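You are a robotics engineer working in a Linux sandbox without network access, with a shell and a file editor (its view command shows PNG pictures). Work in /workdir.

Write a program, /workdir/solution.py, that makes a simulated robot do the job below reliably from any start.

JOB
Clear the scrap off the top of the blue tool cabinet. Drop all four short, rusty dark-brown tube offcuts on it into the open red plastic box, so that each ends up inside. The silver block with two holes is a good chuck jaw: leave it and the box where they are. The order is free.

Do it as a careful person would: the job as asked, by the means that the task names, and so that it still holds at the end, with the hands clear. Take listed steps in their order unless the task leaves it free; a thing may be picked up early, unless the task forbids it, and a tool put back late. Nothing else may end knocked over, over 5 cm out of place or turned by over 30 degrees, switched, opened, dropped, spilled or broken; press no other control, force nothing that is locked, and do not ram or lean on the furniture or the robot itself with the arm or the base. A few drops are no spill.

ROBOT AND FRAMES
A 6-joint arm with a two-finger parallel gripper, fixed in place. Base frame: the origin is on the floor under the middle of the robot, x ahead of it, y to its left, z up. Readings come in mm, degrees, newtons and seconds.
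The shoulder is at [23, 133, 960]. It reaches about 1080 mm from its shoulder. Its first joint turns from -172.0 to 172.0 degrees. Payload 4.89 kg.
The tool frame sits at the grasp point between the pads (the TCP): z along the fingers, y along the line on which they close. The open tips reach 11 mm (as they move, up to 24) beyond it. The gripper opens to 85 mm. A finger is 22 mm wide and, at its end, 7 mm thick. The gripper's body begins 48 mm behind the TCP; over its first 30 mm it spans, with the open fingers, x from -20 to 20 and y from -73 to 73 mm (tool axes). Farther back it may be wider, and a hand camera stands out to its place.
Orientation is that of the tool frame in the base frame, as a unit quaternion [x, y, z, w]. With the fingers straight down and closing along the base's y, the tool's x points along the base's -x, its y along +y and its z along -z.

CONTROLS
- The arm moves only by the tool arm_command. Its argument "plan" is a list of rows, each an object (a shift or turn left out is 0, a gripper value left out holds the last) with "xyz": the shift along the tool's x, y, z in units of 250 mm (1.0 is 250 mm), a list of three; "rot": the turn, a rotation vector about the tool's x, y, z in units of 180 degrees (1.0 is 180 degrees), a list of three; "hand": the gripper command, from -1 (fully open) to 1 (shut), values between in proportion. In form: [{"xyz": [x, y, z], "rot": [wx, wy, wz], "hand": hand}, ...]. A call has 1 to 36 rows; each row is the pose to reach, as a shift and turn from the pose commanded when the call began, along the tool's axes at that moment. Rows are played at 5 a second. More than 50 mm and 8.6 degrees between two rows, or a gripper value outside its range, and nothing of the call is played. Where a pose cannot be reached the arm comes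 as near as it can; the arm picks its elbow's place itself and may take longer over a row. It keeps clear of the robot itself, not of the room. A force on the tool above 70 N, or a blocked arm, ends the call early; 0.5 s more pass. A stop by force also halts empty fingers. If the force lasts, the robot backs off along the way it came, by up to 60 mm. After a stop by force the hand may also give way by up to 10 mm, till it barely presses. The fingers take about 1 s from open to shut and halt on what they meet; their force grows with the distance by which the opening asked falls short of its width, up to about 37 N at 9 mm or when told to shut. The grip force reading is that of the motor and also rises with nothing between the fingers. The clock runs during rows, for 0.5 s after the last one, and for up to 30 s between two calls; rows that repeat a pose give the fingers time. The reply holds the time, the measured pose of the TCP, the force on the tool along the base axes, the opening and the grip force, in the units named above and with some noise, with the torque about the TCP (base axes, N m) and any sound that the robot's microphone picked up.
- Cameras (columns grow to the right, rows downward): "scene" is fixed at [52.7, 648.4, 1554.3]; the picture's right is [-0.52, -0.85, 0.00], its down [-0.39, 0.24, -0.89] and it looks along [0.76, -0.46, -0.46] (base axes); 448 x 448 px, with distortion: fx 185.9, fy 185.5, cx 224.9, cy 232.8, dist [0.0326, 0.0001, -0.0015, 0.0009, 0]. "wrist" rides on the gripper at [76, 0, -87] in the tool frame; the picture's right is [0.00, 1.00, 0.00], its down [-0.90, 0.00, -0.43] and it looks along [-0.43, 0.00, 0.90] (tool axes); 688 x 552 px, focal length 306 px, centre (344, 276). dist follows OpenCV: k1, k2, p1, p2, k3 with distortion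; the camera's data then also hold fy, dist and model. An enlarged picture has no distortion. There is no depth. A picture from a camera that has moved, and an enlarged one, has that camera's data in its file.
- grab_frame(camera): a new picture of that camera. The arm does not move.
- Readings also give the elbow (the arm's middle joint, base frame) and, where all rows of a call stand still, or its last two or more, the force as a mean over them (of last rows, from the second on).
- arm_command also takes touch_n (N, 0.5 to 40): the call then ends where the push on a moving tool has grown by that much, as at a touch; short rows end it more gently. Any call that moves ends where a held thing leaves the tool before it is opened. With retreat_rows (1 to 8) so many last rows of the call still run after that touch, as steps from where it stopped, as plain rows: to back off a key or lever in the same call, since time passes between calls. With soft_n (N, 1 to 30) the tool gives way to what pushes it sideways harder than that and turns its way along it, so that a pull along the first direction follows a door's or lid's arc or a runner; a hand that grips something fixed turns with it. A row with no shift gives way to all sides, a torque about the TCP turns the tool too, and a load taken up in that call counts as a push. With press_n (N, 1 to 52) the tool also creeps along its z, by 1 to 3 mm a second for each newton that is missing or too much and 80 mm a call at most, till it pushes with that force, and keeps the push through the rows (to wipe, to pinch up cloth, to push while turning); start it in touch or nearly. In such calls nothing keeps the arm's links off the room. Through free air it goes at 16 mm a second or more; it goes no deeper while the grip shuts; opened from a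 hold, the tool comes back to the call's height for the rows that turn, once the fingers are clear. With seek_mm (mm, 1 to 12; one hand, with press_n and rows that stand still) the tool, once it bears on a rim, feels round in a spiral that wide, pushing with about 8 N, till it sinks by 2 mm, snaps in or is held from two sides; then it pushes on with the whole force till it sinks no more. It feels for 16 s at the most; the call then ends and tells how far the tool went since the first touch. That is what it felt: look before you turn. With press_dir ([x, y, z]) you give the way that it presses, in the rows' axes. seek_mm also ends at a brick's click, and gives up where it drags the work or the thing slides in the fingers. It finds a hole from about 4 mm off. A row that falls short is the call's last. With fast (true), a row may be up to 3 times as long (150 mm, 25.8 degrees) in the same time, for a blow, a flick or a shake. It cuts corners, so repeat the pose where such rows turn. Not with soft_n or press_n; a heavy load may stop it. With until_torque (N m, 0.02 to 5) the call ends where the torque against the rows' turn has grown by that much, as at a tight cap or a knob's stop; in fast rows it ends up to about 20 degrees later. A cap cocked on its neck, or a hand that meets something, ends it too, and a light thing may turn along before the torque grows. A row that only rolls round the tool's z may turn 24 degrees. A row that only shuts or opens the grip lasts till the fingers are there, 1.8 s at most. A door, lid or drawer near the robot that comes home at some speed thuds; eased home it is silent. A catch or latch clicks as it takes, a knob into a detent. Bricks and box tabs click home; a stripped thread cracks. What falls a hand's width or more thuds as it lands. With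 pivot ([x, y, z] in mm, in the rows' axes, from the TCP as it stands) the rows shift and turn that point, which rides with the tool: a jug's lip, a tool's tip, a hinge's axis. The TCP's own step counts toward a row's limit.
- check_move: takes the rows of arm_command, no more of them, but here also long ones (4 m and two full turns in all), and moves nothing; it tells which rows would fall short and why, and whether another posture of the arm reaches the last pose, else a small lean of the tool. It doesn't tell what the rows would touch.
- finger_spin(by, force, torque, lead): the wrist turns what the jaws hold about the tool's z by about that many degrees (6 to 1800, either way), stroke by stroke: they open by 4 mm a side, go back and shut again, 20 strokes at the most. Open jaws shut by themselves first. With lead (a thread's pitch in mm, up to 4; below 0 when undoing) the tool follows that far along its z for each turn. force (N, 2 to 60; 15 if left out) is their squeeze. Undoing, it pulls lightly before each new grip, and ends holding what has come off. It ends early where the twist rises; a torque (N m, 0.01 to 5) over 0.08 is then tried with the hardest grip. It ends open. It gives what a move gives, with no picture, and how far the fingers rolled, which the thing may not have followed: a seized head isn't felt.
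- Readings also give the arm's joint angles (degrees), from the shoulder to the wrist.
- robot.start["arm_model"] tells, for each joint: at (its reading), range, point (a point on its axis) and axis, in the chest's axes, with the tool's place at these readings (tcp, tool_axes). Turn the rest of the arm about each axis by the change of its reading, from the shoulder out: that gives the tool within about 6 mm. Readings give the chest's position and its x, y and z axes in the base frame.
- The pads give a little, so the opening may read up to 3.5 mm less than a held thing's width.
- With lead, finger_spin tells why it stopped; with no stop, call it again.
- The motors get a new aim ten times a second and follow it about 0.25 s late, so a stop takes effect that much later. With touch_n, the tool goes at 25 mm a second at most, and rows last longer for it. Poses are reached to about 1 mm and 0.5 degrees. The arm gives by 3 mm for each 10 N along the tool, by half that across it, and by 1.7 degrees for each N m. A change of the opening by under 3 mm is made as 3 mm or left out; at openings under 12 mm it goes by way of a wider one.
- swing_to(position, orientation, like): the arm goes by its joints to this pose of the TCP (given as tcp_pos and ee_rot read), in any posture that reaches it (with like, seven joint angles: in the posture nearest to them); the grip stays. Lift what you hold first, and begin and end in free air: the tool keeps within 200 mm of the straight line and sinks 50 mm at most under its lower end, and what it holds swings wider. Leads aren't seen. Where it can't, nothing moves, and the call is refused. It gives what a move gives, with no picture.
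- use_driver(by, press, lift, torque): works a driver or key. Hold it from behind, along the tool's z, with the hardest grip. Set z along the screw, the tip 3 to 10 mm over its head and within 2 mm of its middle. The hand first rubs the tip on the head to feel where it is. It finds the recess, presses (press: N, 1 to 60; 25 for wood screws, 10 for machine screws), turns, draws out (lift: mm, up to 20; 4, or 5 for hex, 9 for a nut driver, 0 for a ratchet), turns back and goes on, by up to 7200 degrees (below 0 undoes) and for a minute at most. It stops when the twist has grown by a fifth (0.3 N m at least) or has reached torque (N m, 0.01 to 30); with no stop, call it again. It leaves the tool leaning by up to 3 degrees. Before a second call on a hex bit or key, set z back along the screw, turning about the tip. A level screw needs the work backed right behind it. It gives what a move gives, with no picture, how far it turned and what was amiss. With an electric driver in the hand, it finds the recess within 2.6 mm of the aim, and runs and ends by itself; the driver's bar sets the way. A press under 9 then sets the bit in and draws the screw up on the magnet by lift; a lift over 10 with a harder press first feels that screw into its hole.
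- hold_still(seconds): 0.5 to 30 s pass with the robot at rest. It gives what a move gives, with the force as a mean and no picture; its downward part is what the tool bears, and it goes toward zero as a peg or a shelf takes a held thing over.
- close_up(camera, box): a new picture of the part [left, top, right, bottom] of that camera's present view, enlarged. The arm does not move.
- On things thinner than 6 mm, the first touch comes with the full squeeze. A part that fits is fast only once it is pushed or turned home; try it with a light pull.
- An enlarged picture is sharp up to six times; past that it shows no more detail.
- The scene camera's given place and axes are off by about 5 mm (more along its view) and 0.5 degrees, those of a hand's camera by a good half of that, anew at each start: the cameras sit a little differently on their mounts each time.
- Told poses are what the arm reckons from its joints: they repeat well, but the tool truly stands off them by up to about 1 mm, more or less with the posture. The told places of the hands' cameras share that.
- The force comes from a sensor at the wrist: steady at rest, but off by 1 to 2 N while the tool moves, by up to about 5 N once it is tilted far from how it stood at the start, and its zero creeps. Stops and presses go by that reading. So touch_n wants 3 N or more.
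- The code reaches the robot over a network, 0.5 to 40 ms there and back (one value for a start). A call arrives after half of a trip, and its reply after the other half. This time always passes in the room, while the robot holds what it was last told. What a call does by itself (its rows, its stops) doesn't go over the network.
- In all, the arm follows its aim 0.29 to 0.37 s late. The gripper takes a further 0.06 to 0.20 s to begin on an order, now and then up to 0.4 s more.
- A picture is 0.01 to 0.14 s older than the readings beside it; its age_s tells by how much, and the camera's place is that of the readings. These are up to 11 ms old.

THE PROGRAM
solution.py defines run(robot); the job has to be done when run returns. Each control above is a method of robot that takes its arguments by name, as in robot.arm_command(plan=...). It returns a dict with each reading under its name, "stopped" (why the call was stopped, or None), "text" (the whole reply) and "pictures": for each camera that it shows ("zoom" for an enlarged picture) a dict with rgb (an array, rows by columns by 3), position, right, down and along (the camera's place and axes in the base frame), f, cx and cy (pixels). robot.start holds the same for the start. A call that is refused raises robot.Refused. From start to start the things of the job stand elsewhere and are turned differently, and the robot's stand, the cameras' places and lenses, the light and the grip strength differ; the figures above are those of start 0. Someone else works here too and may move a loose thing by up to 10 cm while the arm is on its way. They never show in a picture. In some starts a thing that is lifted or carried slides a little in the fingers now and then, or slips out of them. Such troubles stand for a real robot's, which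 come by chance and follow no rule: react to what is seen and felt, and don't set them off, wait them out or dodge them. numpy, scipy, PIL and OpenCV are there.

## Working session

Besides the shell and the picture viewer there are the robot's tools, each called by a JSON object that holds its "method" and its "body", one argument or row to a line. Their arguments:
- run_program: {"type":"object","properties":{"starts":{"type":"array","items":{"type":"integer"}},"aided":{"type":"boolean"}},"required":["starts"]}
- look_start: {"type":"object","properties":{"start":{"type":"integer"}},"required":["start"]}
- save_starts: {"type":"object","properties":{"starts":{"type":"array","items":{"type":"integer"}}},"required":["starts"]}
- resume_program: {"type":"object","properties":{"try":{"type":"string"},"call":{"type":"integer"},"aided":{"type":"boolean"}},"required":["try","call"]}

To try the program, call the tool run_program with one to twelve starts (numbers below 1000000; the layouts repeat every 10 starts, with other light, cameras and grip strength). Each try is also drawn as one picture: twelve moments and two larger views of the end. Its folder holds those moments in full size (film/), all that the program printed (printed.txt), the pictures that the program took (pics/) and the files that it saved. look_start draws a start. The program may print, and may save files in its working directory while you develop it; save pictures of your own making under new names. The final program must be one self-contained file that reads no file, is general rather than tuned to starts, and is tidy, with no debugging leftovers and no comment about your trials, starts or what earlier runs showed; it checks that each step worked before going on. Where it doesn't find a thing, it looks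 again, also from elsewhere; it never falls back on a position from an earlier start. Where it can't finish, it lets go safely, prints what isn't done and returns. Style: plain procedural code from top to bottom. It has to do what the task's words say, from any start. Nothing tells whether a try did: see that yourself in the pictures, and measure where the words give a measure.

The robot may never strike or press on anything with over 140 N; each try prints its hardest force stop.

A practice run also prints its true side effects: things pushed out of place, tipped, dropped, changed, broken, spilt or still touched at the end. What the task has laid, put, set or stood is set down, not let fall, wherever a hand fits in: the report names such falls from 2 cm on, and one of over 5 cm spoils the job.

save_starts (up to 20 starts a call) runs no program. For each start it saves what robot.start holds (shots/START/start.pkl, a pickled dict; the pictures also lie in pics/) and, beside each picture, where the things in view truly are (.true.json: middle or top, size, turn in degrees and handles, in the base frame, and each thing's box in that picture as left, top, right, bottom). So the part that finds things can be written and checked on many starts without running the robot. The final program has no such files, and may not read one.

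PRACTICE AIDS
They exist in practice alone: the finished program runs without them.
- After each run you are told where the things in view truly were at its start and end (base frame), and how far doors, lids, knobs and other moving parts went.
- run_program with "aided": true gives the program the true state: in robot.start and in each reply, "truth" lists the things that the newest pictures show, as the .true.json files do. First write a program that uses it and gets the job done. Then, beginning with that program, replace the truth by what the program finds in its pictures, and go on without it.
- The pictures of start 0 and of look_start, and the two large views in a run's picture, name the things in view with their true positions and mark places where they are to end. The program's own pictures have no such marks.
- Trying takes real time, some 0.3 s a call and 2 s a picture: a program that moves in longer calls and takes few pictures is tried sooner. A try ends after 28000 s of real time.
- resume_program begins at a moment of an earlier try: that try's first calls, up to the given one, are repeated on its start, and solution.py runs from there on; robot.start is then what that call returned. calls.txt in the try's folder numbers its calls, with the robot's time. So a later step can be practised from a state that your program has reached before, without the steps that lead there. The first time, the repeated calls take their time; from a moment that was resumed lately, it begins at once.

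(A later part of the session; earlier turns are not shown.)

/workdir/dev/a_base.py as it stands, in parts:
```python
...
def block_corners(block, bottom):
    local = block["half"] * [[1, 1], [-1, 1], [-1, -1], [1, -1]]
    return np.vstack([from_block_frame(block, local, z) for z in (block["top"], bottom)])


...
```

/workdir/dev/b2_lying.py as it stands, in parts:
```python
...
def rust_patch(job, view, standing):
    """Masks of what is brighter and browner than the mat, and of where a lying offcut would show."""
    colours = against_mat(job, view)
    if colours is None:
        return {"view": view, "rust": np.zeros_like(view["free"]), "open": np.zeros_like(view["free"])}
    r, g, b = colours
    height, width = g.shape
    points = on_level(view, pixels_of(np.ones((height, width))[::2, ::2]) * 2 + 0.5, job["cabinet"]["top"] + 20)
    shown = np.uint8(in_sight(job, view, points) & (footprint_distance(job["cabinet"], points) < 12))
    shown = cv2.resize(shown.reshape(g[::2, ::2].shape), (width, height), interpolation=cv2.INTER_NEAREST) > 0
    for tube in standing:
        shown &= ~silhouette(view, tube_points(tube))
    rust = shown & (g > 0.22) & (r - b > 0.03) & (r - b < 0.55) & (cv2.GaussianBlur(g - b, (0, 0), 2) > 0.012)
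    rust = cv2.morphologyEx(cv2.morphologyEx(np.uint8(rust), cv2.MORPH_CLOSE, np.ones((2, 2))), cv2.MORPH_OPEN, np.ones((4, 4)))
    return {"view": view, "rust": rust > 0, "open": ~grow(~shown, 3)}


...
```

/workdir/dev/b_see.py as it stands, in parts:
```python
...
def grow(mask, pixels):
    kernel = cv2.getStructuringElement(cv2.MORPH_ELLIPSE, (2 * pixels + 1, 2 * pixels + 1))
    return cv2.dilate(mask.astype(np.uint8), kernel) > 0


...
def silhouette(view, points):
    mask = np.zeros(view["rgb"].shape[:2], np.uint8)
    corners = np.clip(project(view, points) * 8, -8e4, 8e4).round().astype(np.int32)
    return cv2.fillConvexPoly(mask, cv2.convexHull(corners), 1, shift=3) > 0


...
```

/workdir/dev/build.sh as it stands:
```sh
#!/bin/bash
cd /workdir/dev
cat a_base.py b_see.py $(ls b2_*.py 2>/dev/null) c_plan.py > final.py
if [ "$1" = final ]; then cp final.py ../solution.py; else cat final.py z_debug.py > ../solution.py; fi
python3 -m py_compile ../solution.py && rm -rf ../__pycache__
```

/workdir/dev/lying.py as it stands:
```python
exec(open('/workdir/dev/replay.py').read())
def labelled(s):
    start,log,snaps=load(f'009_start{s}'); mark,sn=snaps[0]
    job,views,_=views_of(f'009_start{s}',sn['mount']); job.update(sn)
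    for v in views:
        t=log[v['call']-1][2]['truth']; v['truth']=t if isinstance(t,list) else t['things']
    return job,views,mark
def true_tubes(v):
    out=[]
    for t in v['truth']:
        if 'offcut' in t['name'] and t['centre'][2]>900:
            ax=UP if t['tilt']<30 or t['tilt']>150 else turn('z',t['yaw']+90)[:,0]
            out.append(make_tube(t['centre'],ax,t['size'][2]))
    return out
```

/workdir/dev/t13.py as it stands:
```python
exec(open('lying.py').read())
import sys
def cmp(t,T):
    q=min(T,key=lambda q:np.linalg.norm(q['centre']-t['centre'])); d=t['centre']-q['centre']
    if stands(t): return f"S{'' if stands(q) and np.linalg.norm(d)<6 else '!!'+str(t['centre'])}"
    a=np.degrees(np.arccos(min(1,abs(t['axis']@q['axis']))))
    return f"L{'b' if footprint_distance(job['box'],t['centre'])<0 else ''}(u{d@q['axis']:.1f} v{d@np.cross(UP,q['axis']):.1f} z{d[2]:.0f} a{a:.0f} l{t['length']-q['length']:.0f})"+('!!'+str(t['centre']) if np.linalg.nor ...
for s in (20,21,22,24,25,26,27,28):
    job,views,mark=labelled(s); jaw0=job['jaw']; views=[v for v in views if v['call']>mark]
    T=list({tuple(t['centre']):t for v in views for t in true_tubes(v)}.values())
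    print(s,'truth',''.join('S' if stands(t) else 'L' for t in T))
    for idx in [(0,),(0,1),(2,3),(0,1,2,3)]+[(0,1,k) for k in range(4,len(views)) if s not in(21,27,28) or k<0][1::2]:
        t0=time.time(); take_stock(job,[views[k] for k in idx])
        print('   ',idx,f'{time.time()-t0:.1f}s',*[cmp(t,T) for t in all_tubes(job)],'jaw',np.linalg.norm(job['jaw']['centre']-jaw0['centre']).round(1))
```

View /workdir/pics/a.png

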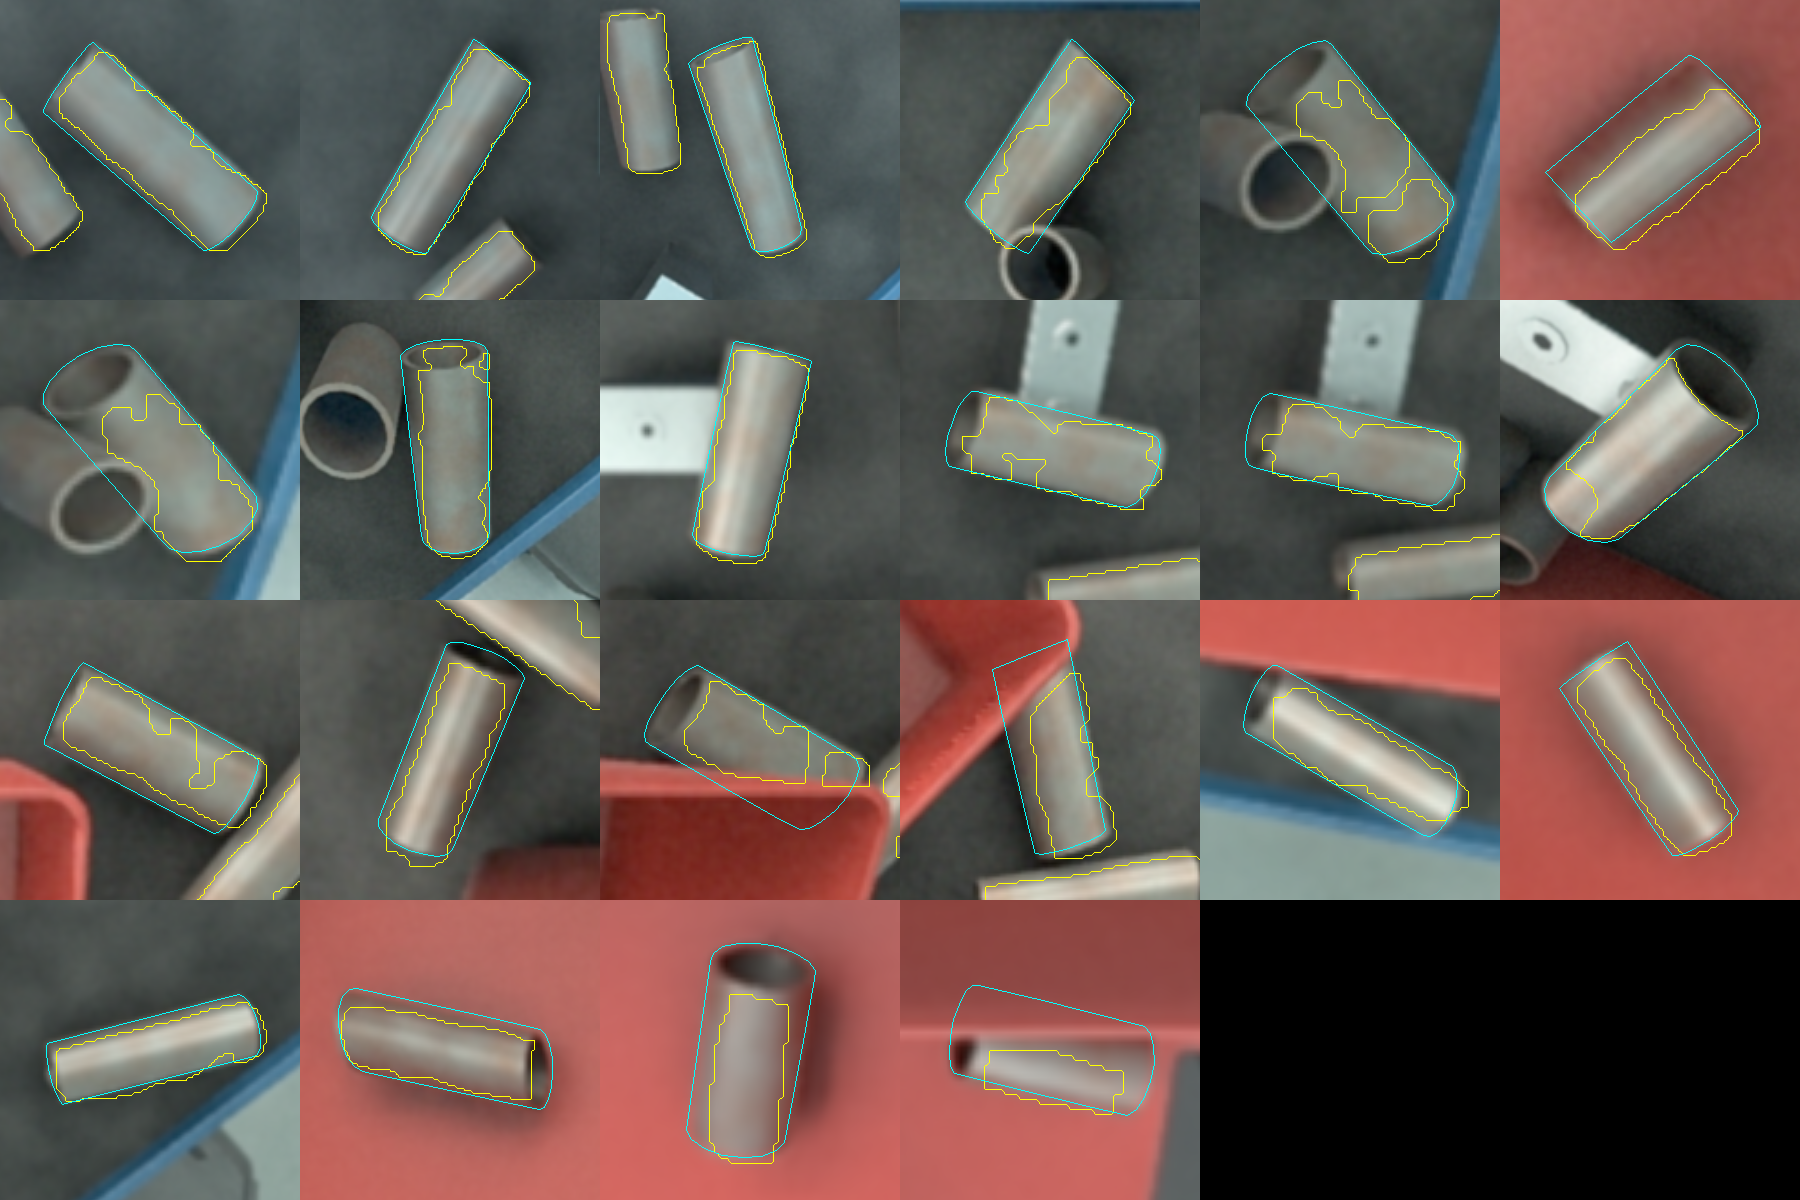

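```bash
cd /workdir/dev; python3 - <<'E'
s=open('b2_lying.py').read()
i=s.index('    rust = shown &'); j=s.index('    return {"view": view, "rust": rust > 0')
s=s[:i]+'''    rust = shown & (r - b + 0.3 * g > 0.15) & (r - b > 0) & (r - b < 0.6) & (g > -0.2)
    if job["jaw"]:
        rust &= ~(grow(silhouette(view, block_corners(job["jaw"], job["cabinet"]["top"])), 2) & (g - b < 0.025))
    rust = cv2.morphologyEx(cv2.medianBlur(np.uint8(rust), 3), cv2.MORPH_OPEN, np.ones((5, 5)))
'''+s[j:]
open('b2_lying.py','w').write(s)
E
./build.sh; python3 t13.py | cut -c1-220
```

```text
20 truth SLLL
    (0,) 0.6s S L(u-161.8 v-71.6 z0 a48 l18)!![ 569.3 -149.5  975. ] L(u0.9 v-1.3 z0 a0 l2) L(u-1.3 v0.9 z0 a1 l1) Lb(u-2.5 v-1.9 z0 a5 l1) jaw 0.5
    (0, 1) 0.9s S L(u0.2 v-1.2 z0 a0 l1) L(u-1.0 v0.7 z0 a1 l1) L(u-161.8 v-71.6 z0 a48 l18)!![ 569.3 -149.5  975. ] Lb(u-1.9 v-1.5 z0 a5 l-0) jaw 0.2
    (2, 3) 0.6s Lb(u-2.3 v-0.3 z0 a0 l1) jaw 0.2
    (0, 1, 2, 3) 1.4s S L(u0.2 v-1.2 z0 a0 l1) L(u-1.0 v0.7 z0 a1 l1) Lb(u-2.3 v0.2 z0 a1 l1) jaw 0.2
    (0, 1, 5) 1.3s S L(u1.1 v-1.0 z0 a0 l3) L(u-1.4 v0.4 z0 a0 l2) L(u-161.8 v-71.6 z0 a48 l18)!![ 569.3 -149.5  975. ] Lb(u-1.9 v-1.5 z0 a5 l-0) jaw 0.1
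21 truth SLS
    (0,) 0.4s S!![772.2 176.5 989.1] L(u-28.0 v0.0 z-28 a90 l-9)!![952.2 212.4 977. ] Lb(u-0.2 v-0.6 z2 a2 l-0) jaw 0.6
    (0, 1) 0.6s S L(u-28.0 v0.0 z-28 a90 l-29)!![947.4 202.9 977. ] Lb(u0.7 v-1.3 z2 a0 l-5) jaw 0.6
    (2, 3) 0.7s S L(u-28.0 v0.0 z-28 a90 l-13)!![946.4 214.2 977. ] Lb(u-0.4 v-1.5 z2 a6 l1) jaw 1.2
    (0, 1, 2, 3) 0.5s S S Lb(u-0.2 v-1.5 z2 a5 l0) jaw 1.2
22 truth LSSL
    (0,) 0.4s S S L(u0.0 v-0.0 z4 a0 l-1) Lb(u7.1 v-0.4 z4 a14 l4) jaw 1.1
    (0, 1) 0.6s S S L(u2.3 v0.3 z4 a0 l2) Lb(u-3.0 v1.1 z4 a5 l-1) jaw 1.8
    (2, 3) 0.7s S S!![594.5  83.8 994.7] L(u3.0 v1.2 z4 a0 l-3) Lb(u-1.4 v-1.9 z4 a0 l-1) jaw 3.0
    (0, 1, 2, 3) 0.7s S S L(u0.8 v0.4 z4 a0 l-1) Lb(u-1.9 v-2.1 z4 a5 l-1) jaw 3.0
    (0, 1, 5) 0.9s S S L(u5.6 v-0.3 z4 a1 l6) Lb(u-3.0 v1.1 z4 a5 l-1) jaw 3.3
24 truth SSLL
    (0,) 0.9s S S L(u0.3 v1.6 z1 a0 l0) L(u6.7 v-0.7 z-39 a3 l10)!![608.8  27.6 976. ] jaw 0.0
    (0, 1) 1.2s S S L(u0.5 v-1.5 z-0 a1 l2) L(u0.3 v1.3 z1 a0 l1) jaw 0.0
    (2, 3) 0.7s S L(u-16.5 v12.7 z-39 a2 l17)!![627.1  47.2 976. ] L(u-2.1 v-0.1 z1 a1 l6) jaw 0.0
    (0, 1, 2, 3) 1.7s S S L(u-7.7 v-1.6 z1 a3 l18) L(u-1.2 v1.2 z1 a0 l4) jaw 0.0
    (0, 1, 5) 1.6s S S L(u1.4 v1.6 z1 a0 l0) L(u-3.4 v-2.9 z13 a2 l18)!![ 608.9   37.9 1028.1] jaw 0.0
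    (0, 1, 7) 1.5s S S L(u0.1 v-1.5 z-0 a1 l1) L(u0.6 v1.4 z1 a0 l0) jaw 0.0
25 truth LLLL
    (0,) 0.5s L(u0.2 v-0.3 z1 a1 l1) L(u-0.3 v0.5 z1 a1 l1) L(u0.5 v2.7 z1 a4 l1) Lb(u0.2 v-1.4 z1 a8 l-1) jaw 0.5
    (0, 1) 0.8s L(u0.5 v0.6 z1 a1 l0) L(u0.1 v0.5 z1 a1 l1) L(u-0.1 v0.2 z1 a0 l1) Lb(u-0.2 v1.8 z1 a1 l-2) jaw 0.5
    (2, 3) 1.2s L(u0.3 v-0.4 z1 a1 l1) L(u-115.0 v10.8 z1 a61 l-32)!![535.6 -85.7 976. ] L(u2.4 v1.1 z1 a1 l-2) L(u-0.7 v2.5 z1 a0 l3) Lb(u-0.3 v0.6 z1 a8 l0) jaw 0.6
    (0, 1, 2, 3) 1.6s L(u0.5 v0.1 z1 a0 l1) L(u1.8 v0.8 z1 a1 l-2) L(u-0.2 v1.0 z1 a0 l1) Lb(u-0.5 v1.9 z1 a1 l-1) jaw 0.6
    (0, 1, 5) 1.2s L(u-1.0 v0.6 z1 a0 l3) L(u0.6 v0.4 z1 a1 l0) L(u0.1 v0.5 z1 a1 l1) Lb(u-0.2 v1.8 z1 a1 l-2) jaw 0.6
    (0, 1, 7) 1.1s L(u1.5 v0.7 z1 a0 l0) L(u0.6 v0.4 z1 a1 l1) L(u-0.0 v0.5 z1 a0 l-0) Lb(u-0.2 v1.8 z1 a1 l-2) jaw 0.5
26 truth LSSS
    (0,) 0.5s S S S Lb(u0.6 v3.0 z1 a3 l-0) jaw 0.6
    (0, 1) 0.7s S S S Lb(u0.8 v-0.7 z1 a1 l-0) jaw 1.9
    (2, 3) 1.1s S S L(u-13.0 v0.0 z-13 a90 l-12)!![ 537.6 -284.6  976. ] Lb(u1.2 v-0.6 z1 a1 l-3) jaw 0.6
    (0, 1, 2, 3) 1.9s S S S Lb(u1.2 v-0.6 z1 a0 l-2) jaw 0.6
    (0, 1, 5) 1.0s S S S Lb(u0.8 v-0.7 z1 a1 l-0) jaw 1.9
27 truth SLS
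    (0,) 0.7s S S Lb(u1.2 v2.1 z2 a11 l-4) jaw 0.6
    (0, 1) 0.8s S S Lb(u2.3 v-0.9 z2 a2 l-3) jaw 0.5
    (2, 3) 0.5s Lb(u1.7 v1.3 z2 a2 l-1) jaw 0.5
    (0, 1, 2, 3) 1.3s S S Lb(u2.1 v0.4 z2 a0 l-2) jaw 0.5
28 truth SLL
    (0,) 0.5s S L(u-1.4 v2.2 z-1 a0 l2) jaw 0.6
    (0, 1) 0.6s S L(u-1.4 v2.1 z-1 a0 l2) Lb(u-1.1 v-0.6 z-1 a0 l-1) jaw 0.6
    (2, 3) 0.8s S L(u-1.2 v0.6 z-1 a0 l2) Lb(u-1.3 v-0.7 z-1 a1 l-2) jaw 0.5
    (0, 1, 2, 3) 1.0s S L(u-1.3 v1.3 z-1 a0 l2) Lb(u-0.8 v-0.7 z-1 a1 l-1) jaw 0.5
```

```bash
cd /workdir/dev && wc -l *.py && cat build.sh && cat a_base.py
```

```text
   255 a_base.py
   107 b2_lying.py
   388 b_see.py
   361 c_plan.py
    10 data.py
  1111 final.py
    14 lying.py
    85 p1.py
    64 p2.py
    24 replay.py
    15 t1.py
    24 t10.py
    11 t11.py
    15 t12.py
    14 t13.py
    19 t2.py
    30 t3.py
    17 t4.py
    32 t5.py
    29 t6.py
    28 t7.py
    20 t8.py
     8 t9.py
    52 x_scatter.py
    47 z_debug.py
  2780 total
#!/bin/bash
cd /workdir/dev
cat a_base.py b_see.py $(ls b2_*.py 2>/dev/null) c_plan.py > final.py
if [ "$1" = final ]; then cp final.py ../solution.py; else cat final.py z_debug.py > ../solution.py; fi
python3 -m py_compile ../solution.py && rm -rf ../__pycache__
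"""Clear four rusty tube offcuts off a tool cabinet into the red box that stands on it.

The hand camera surveys the cabinet top. Each offcut is then gripped in a pose that keeps the
hand and arm clear of everything else, lowered into the box and let go on its floor.
Lengths are in mm and angles in degrees, in the base frame. A pose is (position, axes).
"""
import itertools

import cv2
import numpy as np
from scipy.ndimage import map_coordinates
from scipy.optimize import least_squares
from scipy.spatial.transform import Rotation

OFFCUTS = 4
TUBE_RADIUS = 15.0
RING_RADIUS = 13.75           # middle of the bright sawn face
LIT_RADIUS = 13.5             # how far from its axis a lying offcut looks bright
TUBE_LENGTHS = (35.0, 110.0)  # shortest and longest thing that is taken for an offcut
NOMINAL_TOP = 960.0           # the nominal heights only seed the fits
NOMINAL_BOX_HEIGHT = 170.0
NOMINAL_JAW_HEIGHT = 40.0
BOX_FLOOR = 4.0
LIP_HEIGHT = 12.0
WALL_BEHIND_MAT = 20.0

UP = np.array([0.0, 0.0, 1.0])
FINGERS_DOWN = np.diag([-1.0, 1.0, -1.0])
FULL_OPENING = 85.0
TOUCH_N = 6.0
GOOD_GAP, LEAST_GAP = 13.0, 2.0
SURE_RING = 0.45
MOST_ATTEMPTS = 20


# ---------------------------------------------------------------- geometry

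def unit(vector):
    return np.asarray(vector, float) / np.linalg.norm(vector)


def turn(axis, degrees):
    return cv2.Rodrigues(np.radians(degrees) * np.eye(3)["xyz".index(axis)])[0]


def heading(vector):
    return np.degrees(np.arctan2(vector[1], vector[0]))


def make_block(x, y, yaw, half_x, half_y, top):
    """An upright cuboid: the cabinet, the box or the jaw."""
    return {"centre": np.array([x, y]), "yaw": yaw, "half": np.array([half_x, half_y]), "top": top}


def block_values(block):
    return np.array([*block["centre"], block["yaw"], *block["half"], block["top"]])


def block_around(points, top):
    (x, y), (size_x, size_y), yaw = cv2.minAreaRect(np.float32(points[:, :2]))
    return make_block(x, y, yaw, size_x / 2, size_y / 2, top)


def in_block_frame(block, points):
    return (np.asarray(points)[..., :2] - block["centre"]) @ turn("z", block["yaw"])[:2, :2]


def from_block_frame(block, local, z):
    flat = block["centre"] + np.asarray(local) @ turn("z", block["yaw"])[:2, :2].T
    return np.concatenate([flat, np.full(flat.shape[:-1] + (1,), z)], -1)


def block_corners(block, bottom):
    local = block["half"] * [[1, 1], [-1, 1], [-1, -1], [1, -1]]
    return np.vstack([from_block_frame(block, local, z) for z in (block["top"], bottom)])


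def block_grid(block, z, step, inset):
    ranges = [np.linspace(inset - h, h - inset, max(2, int(2 * (h - inset) / step) + 1)) for h in block["half"]]
    return from_block_frame(block, list(itertools.product(*ranges)), z)


def combine(a, b):
    """Signed distance to the intersection of two shapes whose distances are at right angles."""
    return np.hypot(np.maximum(a, 0), np.maximum(b, 0)) + np.minimum(np.maximum(a, b), 0)


def footprint_distance(block, points):
    beyond = np.abs(in_block_frame(block, points)) - block["half"]
    return combine(beyond[..., 0], beyond[..., 1])


def make_tube(centre, axis, length):
    return {"centre": np.asarray(centre, float), "axis": unit(axis), "length": float(length)}


def stands(tube):
    return abs(tube["axis"][2]) > 0.9


def tube_top(tube):
    return tube["centre"] + tube["axis"] * tube["length"] / 2


def tube_distance(tube, points):
    offset = points - tube["centre"]
    along = offset @ tube["axis"]
    across = np.linalg.norm(offset - along[..., None] * tube["axis"], axis=-1)
    return combine(across - TUBE_RADIUS, np.abs(along) - tube["length"] / 2)


def circle(normal, count):
    first = unit(np.cross(normal, [1.0, 0.0, 0.0] if abs(normal[2]) > 0.7 else UP))
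    angles = np.linspace(0, 2 * np.pi, count, endpoint=False)[:, None]
    return np.cos(angles) * first + np.sin(angles) * np.cross(normal, first)


def tube_points(tube, slices=7):
    middles = tube["centre"] + np.outer(np.linspace(-0.5, 0.5, slices) * tube["length"], tube["axis"])
    return (middles[:, None] + TUBE_RADIUS * circle(tube["axis"], 16)).reshape(-1, 3)


# ---------------------------------------------------------------- the hand and the arm

def fingertip(opening):
    """How far the tips reach beyond the TCP; they swing on 57 mm links."""
    return np.sqrt(57.0 ** 2 - (opening / 2 - 6) ** 2) - 33.0


def finger_cuboids(opening):
    """Fingers, their linkage and the palm as (x0, x1, y0, y1, z0, z1) in the tool frame."""
    y, tip = opening / 2, fingertip(opening)
    finger = [(-11, 11, y, y + 7, tip - 38, tip),
              (-8, 8, y + 7, y + 14, tip - 38, tip - 6),
              (-14, 14, y, y + 20, tip - 46, tip - 38),
              (-14, 14, y, y + 33, tip - 62, tip - 45),
              (-20, 20, y, y + 16, tip - 62, tip - 45),
              (-20, 20, 6, max(y + 16, 40), -95, min(tip - 62, -44)),
              (-14, 14, 6, max(y + 33, 60), -64, min(tip - 62, -44)),
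              (-14, 14, 6, 61.5 + 0.14 * opening, -95, -64)]
    mirrored = [(x0, x1, -y1, -y0, z0, z1) for x0, x1, y0, y1, z0, z1 in finger]
    return finger + mirrored + [(-20, 20, -42, 42, -103, -48)]


def hand_points(opening):
    """Points on the surface of the whole hand, camera included, in the tool frame."""
    housing, bracket, camera = (-55, -36, -18, 18, -122, -84), (36, 70, -6, 6, -128, -103), (62, 98, -14, 14, -117, -83)
    parts = []
    for cuboid in finger_cuboids(opening) + [housing, bracket, camera]:
        low, high = np.array(cuboid[0::2], float), np.array(cuboid[1::2], float)
        grid = np.array(list(itertools.product(*[np.linspace(a, b, int((b - a) / 9) + 2) for a, b in zip(low, high)])))
        parts.append(grid[(np.isclose(grid, low) | np.isclose(grid, high)).any(1)])
    parts += [38.5 * circle(UP, 24) + [0, 0, z] for z in range(-102, -200, -8)]
    return np.vstack(parts)


def arm_geometry(start):
    model = start["arm_model"]
    point, axis = np.array(model["point"]), np.array(model["axis"])
    elbow = point[3] - point[1]
    tool_z = np.array(model["tool_axes"])[:, 2]
    to_tcp = np.array(model["tcp"]) - point[5]
    return {"base": np.array(start["chest position"]) + point[0],
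            "upper": np.linalg.norm(np.cross(elbow, axis[1])),
            "fore": np.linalg.norm(np.cross(point[4] - point[3], axis[1])),
            "side": (point[5] - point[0]) @ axis[1],
            "wrist": np.linalg.norm(np.cross(to_tcp, tool_z)),
            "hand": to_tcp @ tool_z}


def posture(arm, pose):
    """The elbow-up posture for a pose: spare reach, first and last joint, and balls that cover the links."""
    position, axes = pose
    wrist = position - arm["hand"] * axes[:, 2]
    offset = wrist - arm["base"]
    pan = heading(offset) - np.degrees(np.arcsin(min(1.0, arm["side"] / np.hypot(*offset[:2]))))
    outward, sideways = turn("z", pan)[:, 0], turn("z", pan)[:, 1]
    link = unit(np.cross(axes[:, 2], sideways))
    knee = wrist - arm["wrist"] * link
    forearm_end = knee - arm["side"] * sideways
    span = np.linalg.norm(forearm_end - arm["base"])
    chord = (forearm_end - arm["base"]) / span
    foot = min(arm["upper"], (arm["upper"] ** 2 - arm["fore"] ** 2 + span ** 2) / (2 * span))
    elbow = arm["base"] + foot * chord + np.sqrt(arm["upper"] ** 2 - foot ** 2) * np.cross(chord, sideways)
    roll = np.degrees(np.arctan2(np.cross(axes[:, 0], link) @ axes[:, 2], -link @ axes[:, 0]))
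    links = [(wrist + 60 * axes[:, 2], wrist - 30 * axes[:, 2], 46, 4), (wrist, knee - 25 * link, 46, 5),
             (knee, forearm_end - 25 * sideways, 48, 6), (forearm_end, elbow, 50, 12),
             (elbow + arm["side"] * sideways, arm["base"] + arm["side"] * sideways, 65, 10)]
    return {"spare": arm["upper"] + arm["fore"] - span, "pan": pan, "roll": roll,
            "balls": np.vstack([np.linspace(a, b, count) for a, b, _, count in links]),
            "radii": np.concatenate([np.full(count, radius) for _, _, radius, count in links])}


def within_reach(stance):
    return stance["spare"] > 7 and abs(stance["roll"]) < 165


def lean_and_yaw(arm, pose):
    """An orientation as a lean from the vertical and a yaw that is unwound like the last joint."""
    normal = np.cross(-UP, pose[1][:, 2])
    lean = normal / max(np.linalg.norm(normal), 1e-9) * np.arccos(np.clip(-pose[1][2, 2], -1, 1))
    yaw = heading(Rotation.from_rotvec(-lean).apply(pose[1][:, 1])) - 90
    stance = posture(arm, pose)
    return np.array([*lean, yaw + 360 * np.round((stance["pan"] - stance["roll"] - yaw) / 360)])


def poses_between(arm, start, goal, step_mm, step_degrees):
    first, last = lean_and_yaw(arm, start), lean_and_yaw(arm, goal)
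    degrees = np.hypot(np.degrees(np.linalg.norm(last[:3] - first[:3])), last[3] - first[3])
    count = int(max(1, np.ceil(np.linalg.norm(goal[0] - start[0]) / step_mm), np.ceil(degrees / step_degrees)))
    poses = []
    for share in np.arange(1, count + 1) / count:
        angles = first + share * (last - first)
        axes = Rotation.from_rotvec(angles[:3]).as_matrix() @ turn("z", angles[3]) @ FINGERS_DOWN
        poses.append((start[0] + share * (goal[0] - start[0]), axes))
    return poses


def present_pose(job):
    reading = job["reading"]
    return np.array(reading["tcp_pos"], float), Rotation.from_quat(reading["ee_rot"]).as_matrix()


def grip_command(opening):
    return float(np.clip(1 - 2 * opening / FULL_OPENING, -1, 1))


def move(job, waypoints, opening=None, touch=False, step_mm=40.0):
    """Go through the waypoints; with touch, slowly and ending at any contact. True if it arrived."""
    poses = [present_pose(job)]
    for waypoint in waypoints:
        poses += poses_between(job["arm"], poses[-1], waypoint, step_mm, 7.5)
    poses = poses[1:] + poses[-1:]
    for first in range(0, len(poses), 36):
        position, axes = present_pose(job)
        rows = [{"xyz": (axes.T @ (p - position) / 250).tolist(),
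                 "rot": (Rotation.from_matrix(axes.T @ a).as_rotvec() / np.pi).tolist()}
                for p, a in poses[first:first + 36]]
        if opening is not None:
            rows[0]["hand"] = grip_command(opening)
        options = {"touch_n": TOUCH_N} if touch else {}
        job["reading"] = job["robot"].arm_command(plan=rows, **options)
        if job["reading"]["stopped"] or np.linalg.norm(present_pose(job)[0] - poses[first:first + 36][-1][0]) > 8:
            return False
    return True


def set_grip(job, opening):
    job["reading"] = job["robot"].arm_command(plan=[{"hand": grip_command(opening)}] * 3)


def holds_something(job):
    return job["reading"]["grip_width"] > 15 and job["reading"]["grasp_force"] > 8
```

```bash
cd /workdir/dev && cat b_see.py
```

```text
# ---------------------------------------------------------------- pictures

def project(view, points):
    local = (np.asarray(points, float) - view["position"]) @ view["axes"]
    return view["centre"] + view["f"] * local[..., :2] / np.maximum(local[..., 2:], 1.0)


def rays(view, pixels):
    flat = (np.asarray(pixels, float) - view["centre"]) / view["f"]
    directions = flat @ view["axes"][:, :2].T + view["axes"][:, 2]
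    return directions / np.linalg.norm(directions, axis=-1, keepdims=True)


def on_level(view, pixels, z):
    directions = rays(view, pixels)
    return view["position"] + directions * (z - view["position"][2]) / np.minimum(directions[..., 2:], -0.05)


def sample(image, pixels, order=0):
    return map_coordinates(image, [pixels[..., 1], pixels[..., 0]], order=order)


def pixels_of(mask):
    return np.argwhere(mask)[:, ::-1]


def grow(mask, pixels):
    kernel = cv2.getStructuringElement(cv2.MORPH_ELLIPSE, (2 * pixels + 1, 2 * pixels + 1))
    return cv2.dilate(mask.astype(np.uint8), kernel) > 0


def patches(mask, least_area):
    """The connected parts of a mask, largest first."""
    _, labels, stats, _ = cv2.connectedComponentsWithStats(mask.astype(np.uint8), connectivity=4)
    areas = stats[1:, cv2.CC_STAT_AREA]
    return [labels == k + 1 for k in np.argsort(-areas) if areas[k] >= least_area]


def silhouette(view, points):
    mask = np.zeros(view["rgb"].shape[:2], np.uint8)
    corners = np.clip(project(view, points) * 8, -8e4, 8e4).round().astype(np.int32)
    return cv2.fillConvexPoly(mask, cv2.convexHull(corners), 1, shift=3) > 0


def remount(view, mount):
    """The view with the camera's small mounting error (shift, turn) taken into account."""
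    position, axes = view["told"]
    return dict(view, position=position + axes @ mount[:3],
                axes=axes @ Rotation.from_rotvec(mount[3:], degrees=True).as_matrix())


def look(job, held=None):
    """A picture from the hand camera, with masks of what the hand leaves free and of its colours."""
    picture = job["robot"].grab_frame(camera="wrist")["pictures"]["wrist"]
    axes = np.column_stack([picture["right"], picture["down"], picture["along"]])
    view = remount({"rgb": cv2.GaussianBlur(picture["rgb"].astype(np.float32), (0, 0), 0.7), "f": picture["f"],
                    "centre": np.array([picture["cx"], picture["cy"]]) - 0.5,
                    "told": (np.array(picture["position"], float), axes)}, job["mount"])
    position, tool = present_pose(job)
    hand = np.zeros(view["rgb"].shape[:2], bool)
    for x0, x1, y0, y1, z0, z1 in finger_cuboids(job["reading"]["grip_width"]):
        hand |= silhouette(view, position + np.array(list(itertools.product((x0, x1), (y0, y1), (z0, z1)))) @ tool.T)
    if held:
        hand |= grow(silhouette(view, position + tube_points(dict(held, length=held["length"] + 30)) @ tool.T), 15)
    free = np.pad(~grow(hand, 9)[2:-2, 2:-2], 2)
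    r, g, b = cv2.split(view["rgb"])
    red = (r > 1.5 * np.maximum(g, b)) & (r > 45) & (g < 1.25 * b + 12)
    blue = (b > 1.45 * r + 6) & (b > 1.12 * g + 2)
    dark = (view["rgb"].max(2) < 115) & ~red & ~blue
    return dict(view, free=free, red=red & free, blue=blue & free, dark=dark & free)


def in_sight(job, view, points):
    """Which points lie in the free part of the picture and are not hidden by a wall of the box."""
    box = job["box"]
    shares = np.clip((box["top"] - points[:, 2]) / (view["position"][2] - points[:, 2]), 0, 1)
    steps = points + (np.linspace(0, 1, 8)[:, None] * shares)[..., None] * (view["position"] - points)
    inside = footprint_distance(box, steps) < 0
    return (inside == inside[0]).all(0) & sample(view["free"], project(view, points))


# ---------------------------------------------------------------- the cabinet, the box and the jaw

def thin_out(points, count=250):
    return points[::len(points) // count + 1]


def box_outline(view):
    """Pixels on the outline of the red box."""
    found = patches(view["red"], 2500)
    if not found:
        return np.zeros((0, 2))
    redness = view["rgb"][..., 0] - view["rgb"][..., 1:].mean(2)
    window = np.ones((7, 7))
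    red = grow(found[0], 2) & (redness > (cv2.dilate(redness, window) + cv2.erode(redness, window).clip(None, 0)) / 2)
    hull = cv2.fillConvexPoly(np.zeros(red.shape, np.uint8), cv2.convexHull(pixels_of(red)), 1) > 0
    return thin_out(pixels_of(red & grow(~hull, 1) & ~grow(~view["free"], 4)))


def outline_errors(box, bottom, view, pixels):
    """How many pixels each outline pixel lies outside the box's silhouette."""
    corners = block_corners(box, bottom) - view["position"]
    edges = np.array([(k + level, (k + 1) % 4 + level) for k in range(4) for level in (0, 4)]
                     + [(k, k + 4) for k in range(4)])
    normals = np.cross(corners[edges[:, 0]], corners[edges[:, 1]])
    normals = np.vstack([normals, -normals])
    normals /= np.linalg.norm(normals, axis=1, keepdims=True)
    sides = normals[(normals @ corners.T).max(1) < 1e-3]
    if not len(sides):
        return np.full(len(pixels), 50.0)
    return view["f"] * (rays(view, pixels) @ sides.T).max(1) + 0.3


def robust_fit(errors, values, spread):
    """The values that make the errors small, outliers aside; spread says how far each may be off."""
    def residuals(change, tolerance):
        misses = errors(values + change * spread)
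        return np.concatenate([0.3 * tolerance * np.sign(misses) * np.sqrt(np.log1p((misses / tolerance) ** 2)), change])

    change = np.zeros(len(values))
    for tolerance in (20.0, 4.0, 1.0):
        change = least_squares(residuals, change, args=(tolerance,), max_nfev=40).x
    return values + change * spread


def fit_block(seed, errors, spread):
    return make_block(*robust_fit(lambda values: errors(make_block(*values)), block_values(seed), spread))


def fit_box(job, seed, views, resize):
    outlines = [(view, box_outline(view)) for view in views]

    def errors(box):
        return np.concatenate([outline_errors(box, job["cabinet"]["top"], view, pixels) for view, pixels in outlines])

    return fit_block(seed, errors, [50, 50, 20, 30, 30, 1.5] if resize else [30, 30, 10, 0, 0, 0])


def meets_box(job, view, pixels, margin):
    """Which lines of sight meet the box, taken as solid and larger by the margin."""
    box, axes = job["box"], turn("z", job["box"]["yaw"])
    eye = (view["position"] - [*box["centre"], 0]) @ axes
    bounds = np.array([[*(-box["half"] - margin), job["cabinet"]["top"] - margin], [*(box["half"] + margin), box["top"] + margin]])
    crossings = (bounds - eye)[:, None] / (rays(view, pixels) @ axes + 1e-9)
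    return crossings.min(0).max(1).clip(0) < crossings.max(0).min(1)


def box_agrees(job, view):
    """Whether the box is still where it was: red where it should show, and no red around it."""
    pixels = pixels_of(view["free"][::4, ::4]) * 4
    red = sample((patches(view["red"], 1000) or [view["red"]])[0], pixels)
    reddish = sample(view["rgb"][..., 0] > 1.1 * view["rgb"][..., 1], pixels)
    core = meets_box(job, view, pixels, -12)
    return (red & ~meets_box(job, view, pixels, 8)).sum() < 30 and (core & ~reddish).sum() < 200 + 0.1 * core.sum()


def guess_box(view):
    """The box's footprint from one view: the places that look red at rim height and at mat height."""
    found = patches(view["red"], 2500)
    if not found:
        return None
    red, top = pixels_of(found[0]), NOMINAL_TOP + NOMINAL_BOX_HEIGHT
    hulls = [cv2.convexHull(np.float32(on_level(view, red, z)[:, :2])) for z in (top, NOMINAL_TOP)]
    area, common = cv2.intersectConvexConvex(*hulls)
    return block_around(common.reshape(-1, 2), top) if area > 200 ** 2 else None


def mat_mask(view):
    grey = view["dark"] & (np.ptp(view["rgb"], axis=2) < 0.3 * view["rgb"].max(2) + 4)
    found = patches(cv2.morphologyEx(np.uint8(grey), cv2.MORPH_OPEN, np.ones((5, 5))), 6000)
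    return found[0] if found else np.zeros_like(grey)


def mat_border(view):
    """Pixels where the mat meets the inner side of the cabinet's blue lip."""
    mat = mat_mask(view)
    pixels = pixels_of(grow(mat, 2) & view["dark"] & grow(view["blue"], 1))
    if not len(pixels):
        return pixels
    outward = pixels - pixels_of(mat).mean(0)
    step = 3 * outward / np.linalg.norm(outward, axis=1, keepdims=True).clip(1)
    return thin_out(pixels[sample(view["blue"], pixels + step) & ~sample(view["blue"], pixels - step)])


def mat_height(cabinet, views):
    """The level at which the mottling of the black mat coincides in the views."""
    grains = []
    for view in views:
        light = np.log(view["rgb"].mean(2) + 10)
        grain = cv2.GaussianBlur(light, (0, 0), 1.2) - cv2.GaussianBlur(light, (0, 0), 5)
        grains.append(grain * ~grow(~mat_mask(view) | (np.abs(grain) > 0.12), 8))
    grid = block_grid(cabinet, 0.0, 4, 0)
    best, best_match = cabinet["top"], 0.3
    for level in cabinet["top"] + np.arange(-60.0, 61.0):
        values = [sample(grain, project(view, grid + level * UP), 1) for view, grain in zip(views, grains)]
        sums = sum(np.array([a @ b, (a * a) @ (b != 0), (b * b) @ (a != 0)]) for a, b in itertools.combinations(values, 2))
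        match = sums[0] / np.sqrt(sums[1] * sums[2] + 0.01)
        if match > best_match:
            best, best_match = level, match
    return best


def fit_cabinet(box, views, top):
    """The mat's rectangle; a side that the box hides is taken to be at the box."""
    points, scales = [], []
    for view in views:
        border = mat_border(view)
        points += list(on_level(view, border, top))
        scales += [view["f"] / (view["position"][2] - top)] * len(border)
    if len(points) < 80:
        return None
    points, scales = np.array(points), np.array(scales)
    seed = block_around(np.vstack([points, block_corners(box, top)]), top)
    return fit_block(seed, lambda cabinet: footprint_distance(cabinet, points) * scales, [50, 50, 20, 30, 30, 0])


def against_mat(job, view):
    """The logarithm of each pixel's red, green and blue relative to the mat, or None if that is not in view."""
    spots = block_grid(job["cabinet"], job["cabinet"]["top"], 10, 5)
    spots = spots[(footprint_distance(job["box"], spots) > 5) & in_sight(job, view, spots)]
    if len(spots) < 40:
        return None
    channels = cv2.split(cv2.GaussianBlur(np.log(view["rgb"] + 8), (0, 0), 0.8))
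    return [channel - np.median(sample(channel, project(view, spots))) for channel in channels]


def find_jaw(job, view):
    """The silver block as a bright, cool, oblong patch on the mat, or None."""
    colours, top = against_mat(job, view), job["cabinet"]["top"] + NOMINAL_JAW_HEIGHT
    if colours is None:
        return None
    r, g, b = colours
    bright = np.uint8((g > 0.65) & (np.abs(r - b) < 0.25) & view["free"])
    for patch in patches(cv2.morphologyEx(bright, cv2.MORPH_OPEN, np.ones((5, 5))), 150):
        around = grow(patch, 5) & ~grow(patch, 2)
        if view["free"][around].all() and view["dark"][around].mean() > 0.5 and np.median((g - b)[patch]) < 0.018:
            points = on_level(view, pixels_of(patch), top)
            jaw = block_around(points, top)
            on_mat = footprint_distance(job["cabinet"], jaw["centre"]) < 0 < footprint_distance(job["box"], jaw["centre"])
            same_size = not job["jaw"] or np.abs(np.sort(jaw["half"]) - np.sort(job["jaw"]["half"])).max() < 5
            if on_mat and same_size and 10 < jaw["half"].min() < 25 and 30 < jaw["half"].max() < 55:
                return jaw
    return None


# ---------------------------------------------------------------- standing offcuts

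def fit_ring(view, light, centre, radius):
    """Refine a level ring along spokes. Returns where its centre is, judged by its size, or None."""
    spokes = circle(UP, 36)
    basis = np.column_stack([spokes[:, :2], np.ones(36)])
    for reach in (3.5, 2.5):
        offsets = np.arange(-reach - 4, reach + 4.01, 0.25)
        pixels = project(view, centre + spokes[:, None] * (radius + offsets)[None, :, None])
        profile, seen = sample(light, pixels, 1), sample(view["free"], pixels).all(1)
        inner, middle, outer = profile[:, :-32], profile[:, 16:-16], profile[:, 32:]
        crest = (2 * middle - inner - outer).argmax(1)
        has_crest = seen & (np.minimum(middle - inner, middle - outer)[np.arange(36), crest] > 0.1)
        if has_crest.sum() < 6 or seen.sum() < 22:
            return None
        slope = (profile[:, 12:-20] - profile[:, 8:-24]).clip(0)
        bore = (slope > 0.6 * slope.max(1, keepdims=True)).argmax(1)
        found = offsets[16:-16][0] + 0.25 * np.where(has_crest, crest, bore + np.median((crest - bore)[has_crest]))
        weight = np.where(has_crest, 1.0, 0.5) * seen
        fit = least_squares(lambda p: weight * (basis @ p - found), np.zeros(3), loss="cauchy", f_scale=0.4)
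        centre, radius = centre + [*fit.x[:2], 0], radius + fit.x[2]
    rise = (middle - inner)[seen, middle.shape[1] // 2]
    if np.quantile(rise, 0.25) < 0.28 or np.mean(np.abs(basis @ fit.x - found)[seen] < 1.0) < 0.65:
        return None
    return {"view": view, "pixel": project(view, centre), "trust": 0.25 + 0.75 * has_crest.mean() ** 3,
            "point": view["position"] + (centre - view["position"]) * RING_RADIUS / radius}


def find_rings(job, view):
    """The bright sawn faces on top of standing offcuts."""
    cabinet, eye = job["cabinet"], view["position"]
    level = cabinet["top"] + 70
    corners = block_corners(cabinet, 0)
    xs, ys = [np.arange(corners[:, k].min() - 60, corners[:, k].max() + 60) for k in (0, 1)]
    grid = np.stack(np.broadcast_arrays(xs[:, None], ys[None, :], level), -1)
    pixels = project(view, grid).astype(np.float32)
    light = np.log(view["rgb"][..., :2].mean(2) + 15)
    plan = np.pad(cv2.remap(light, pixels[..., 0], pixels[..., 1], cv2.INTER_LINEAR), 40, mode="edge")

    def shifted(offset):
        row, column = np.round(40 + offset[:2]).astype(int)
        return plan[row:row + len(xs), column:column + len(ys)]

    smallest, largest = [RING_RADIUS * (eye[2] - level) / max(eye[2] - cabinet["top"] - h, 60) for h in TUBE_LENGTHS]
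    radii = np.arange(smallest + 0.4, min(largest, 25) + 0.5, 1.0)
    scores = np.array([np.mean([np.tanh(4 * (shifted(r * s) - shifted((r - 4.5) * s)))
                                + np.tanh(4 * (shifted(r * s) - shifted((r + 4.5) * s)).clip(0))
                                for s in circle(UP, 20)], 0) for r in radii])
    score = scores.max(0) * sample(view["free"], pixels)
    rings = []
    for _ in range(25):
        row, column = np.unravel_index(score.argmax(), score.shape)
        if score[row, column] < 0.7:
            break
        score[max(row - 12, 0):row + 13, max(column - 12, 0):column + 13] = 0
        ring = fit_ring(view, light, grid[row, column], radii[scores[:, row, column].argmax()])
        if (ring and TUBE_LENGTHS[0] < ring["point"][2] - cabinet["top"] < TUBE_LENGTHS[1] + 10
                and footprint_distance(cabinet, ring["point"]) < 5
                and in_sight(job, view, ring["point"] + RING_RADIUS * circle(UP, 8)).mean() > 0.4):
            rings.append(ring)
    return rings


def ring_errors(ring, point, mount):
    """How far a point is off a ring's line of sight, and off its distance, in expected errors."""
    view = remount(ring["view"], mount)
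    direction = rays(view, ring["pixel"])
    offset = point - view["position"]
    distance = np.linalg.norm(ring["point"] - ring["view"]["position"])
    sideways = (offset - (offset @ direction) * direction) / (0.3 + distance / 1000)
    return ring["trust"] * np.array([*sideways, (offset @ direction - distance) / (0.012 * distance)])


def locate(rings, mount):
    return least_squares(lambda point: np.concatenate([ring_errors(ring, point, mount) for ring in rings]),
                         rings[-1]["point"], loss="soft_l1").x


def ring_miss(ring, point):
    """How badly a point fits a ring, whose direction is known better than its distance; up to 1 it fits."""
    eye = ring["view"]["position"]
    sight = ring["point"] - eye
    along = (point - eye) @ sight / (sight @ sight)
    return np.hypot(np.linalg.norm(point - eye - along * sight) / 13, (along - 1) / 0.13)


def group_rings(rings):
    """Gather the rings of several views that belong to one offcut."""
    groups = []
    for ring in sorted(rings, key=lambda ring: -ring["trust"]):
        misses = [min(ring_miss(ring, group[0]["point"]), ring_miss(group[0], ring["point"])) for group in groups]
        if misses and min(misses) < 1:
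            groups[int(np.argmin(misses))].append(ring)
        else:
            groups.append([ring])
    return groups


def sight_pads(job, view):
    """The light flanks of the two open finger pads: the view, their middles and where these appear in it."""
    position, tool = present_pose(job)
    opening = job["reading"]["grip_width"]
    light = np.log(view["rgb"].min(2) + 15)

    def flank(across, along):
        local = [(11, side * (opening / 2 + 0.3 + y), fingertip(opening) - z) for side in (1, -1) for y in across for z in along]
        return position + np.array(local) @ tool.T

    lengthwise = np.linspace(9, 36, 8)
    steps = [(flank([2.2], lengthwise), flank([0.6], lengthwise)), (flank([6.0], lengthwise), flank([7.6], lengthwise)),
             (flank([3, 4, 5], [36.5]), flank([3, 4, 5], [38.5]))]
    shift = np.zeros(3)
    for reach, count in ((12, 25), (1, 9)):
        shifts = shift + np.array(list(itertools.product(np.linspace(-reach, reach, count), repeat=3)))
        moved = (shifts @ view["axes"].T)[:, None]
        contrast = sum(np.tanh(sample(light, project(view, on - moved), 1) - sample(light, project(view, off - moved), 1)).mean(1)
                       for on, off in steps)
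        shift = shifts[contrast.argmax()]
    middles = flank([4], [10, 36])
    return view, middles, project(view, middles - view["axes"] @ shift)


def calibrate(pads, rings):
    """The camera's mounting error that best explains the pads and the sightings of each ring."""
    pad_view, pad_points, pad_pixels = pads
    groups = [group for group in group_rings(rings) if len(group) > 1]

    def residuals(values):
        mount, points = values[:6], values[6:].reshape(-1, 3)
        return np.concatenate([mount / [3, 3, 4, 0.3, 0.3, 0.3],
                               (project(remount(pad_view, mount), pad_points) - pad_pixels).ravel() / 1.5]
                              + [ring_errors(ring, point, mount) for group, point in zip(groups, points) for ring in group])

    seed = np.concatenate([np.zeros(6)] + [group[0]["point"] for group in groups])
    return least_squares(residuals, seed, loss="soft_l1", f_scale=1.5).x[:6]


def standing_tube(job, rings):
    top = locate(rings, job["mount"])
    length = top[2] - job["cabinet"]["top"]
    return dict(make_tube(top - UP * length / 2, UP, length), rings=rings)
```

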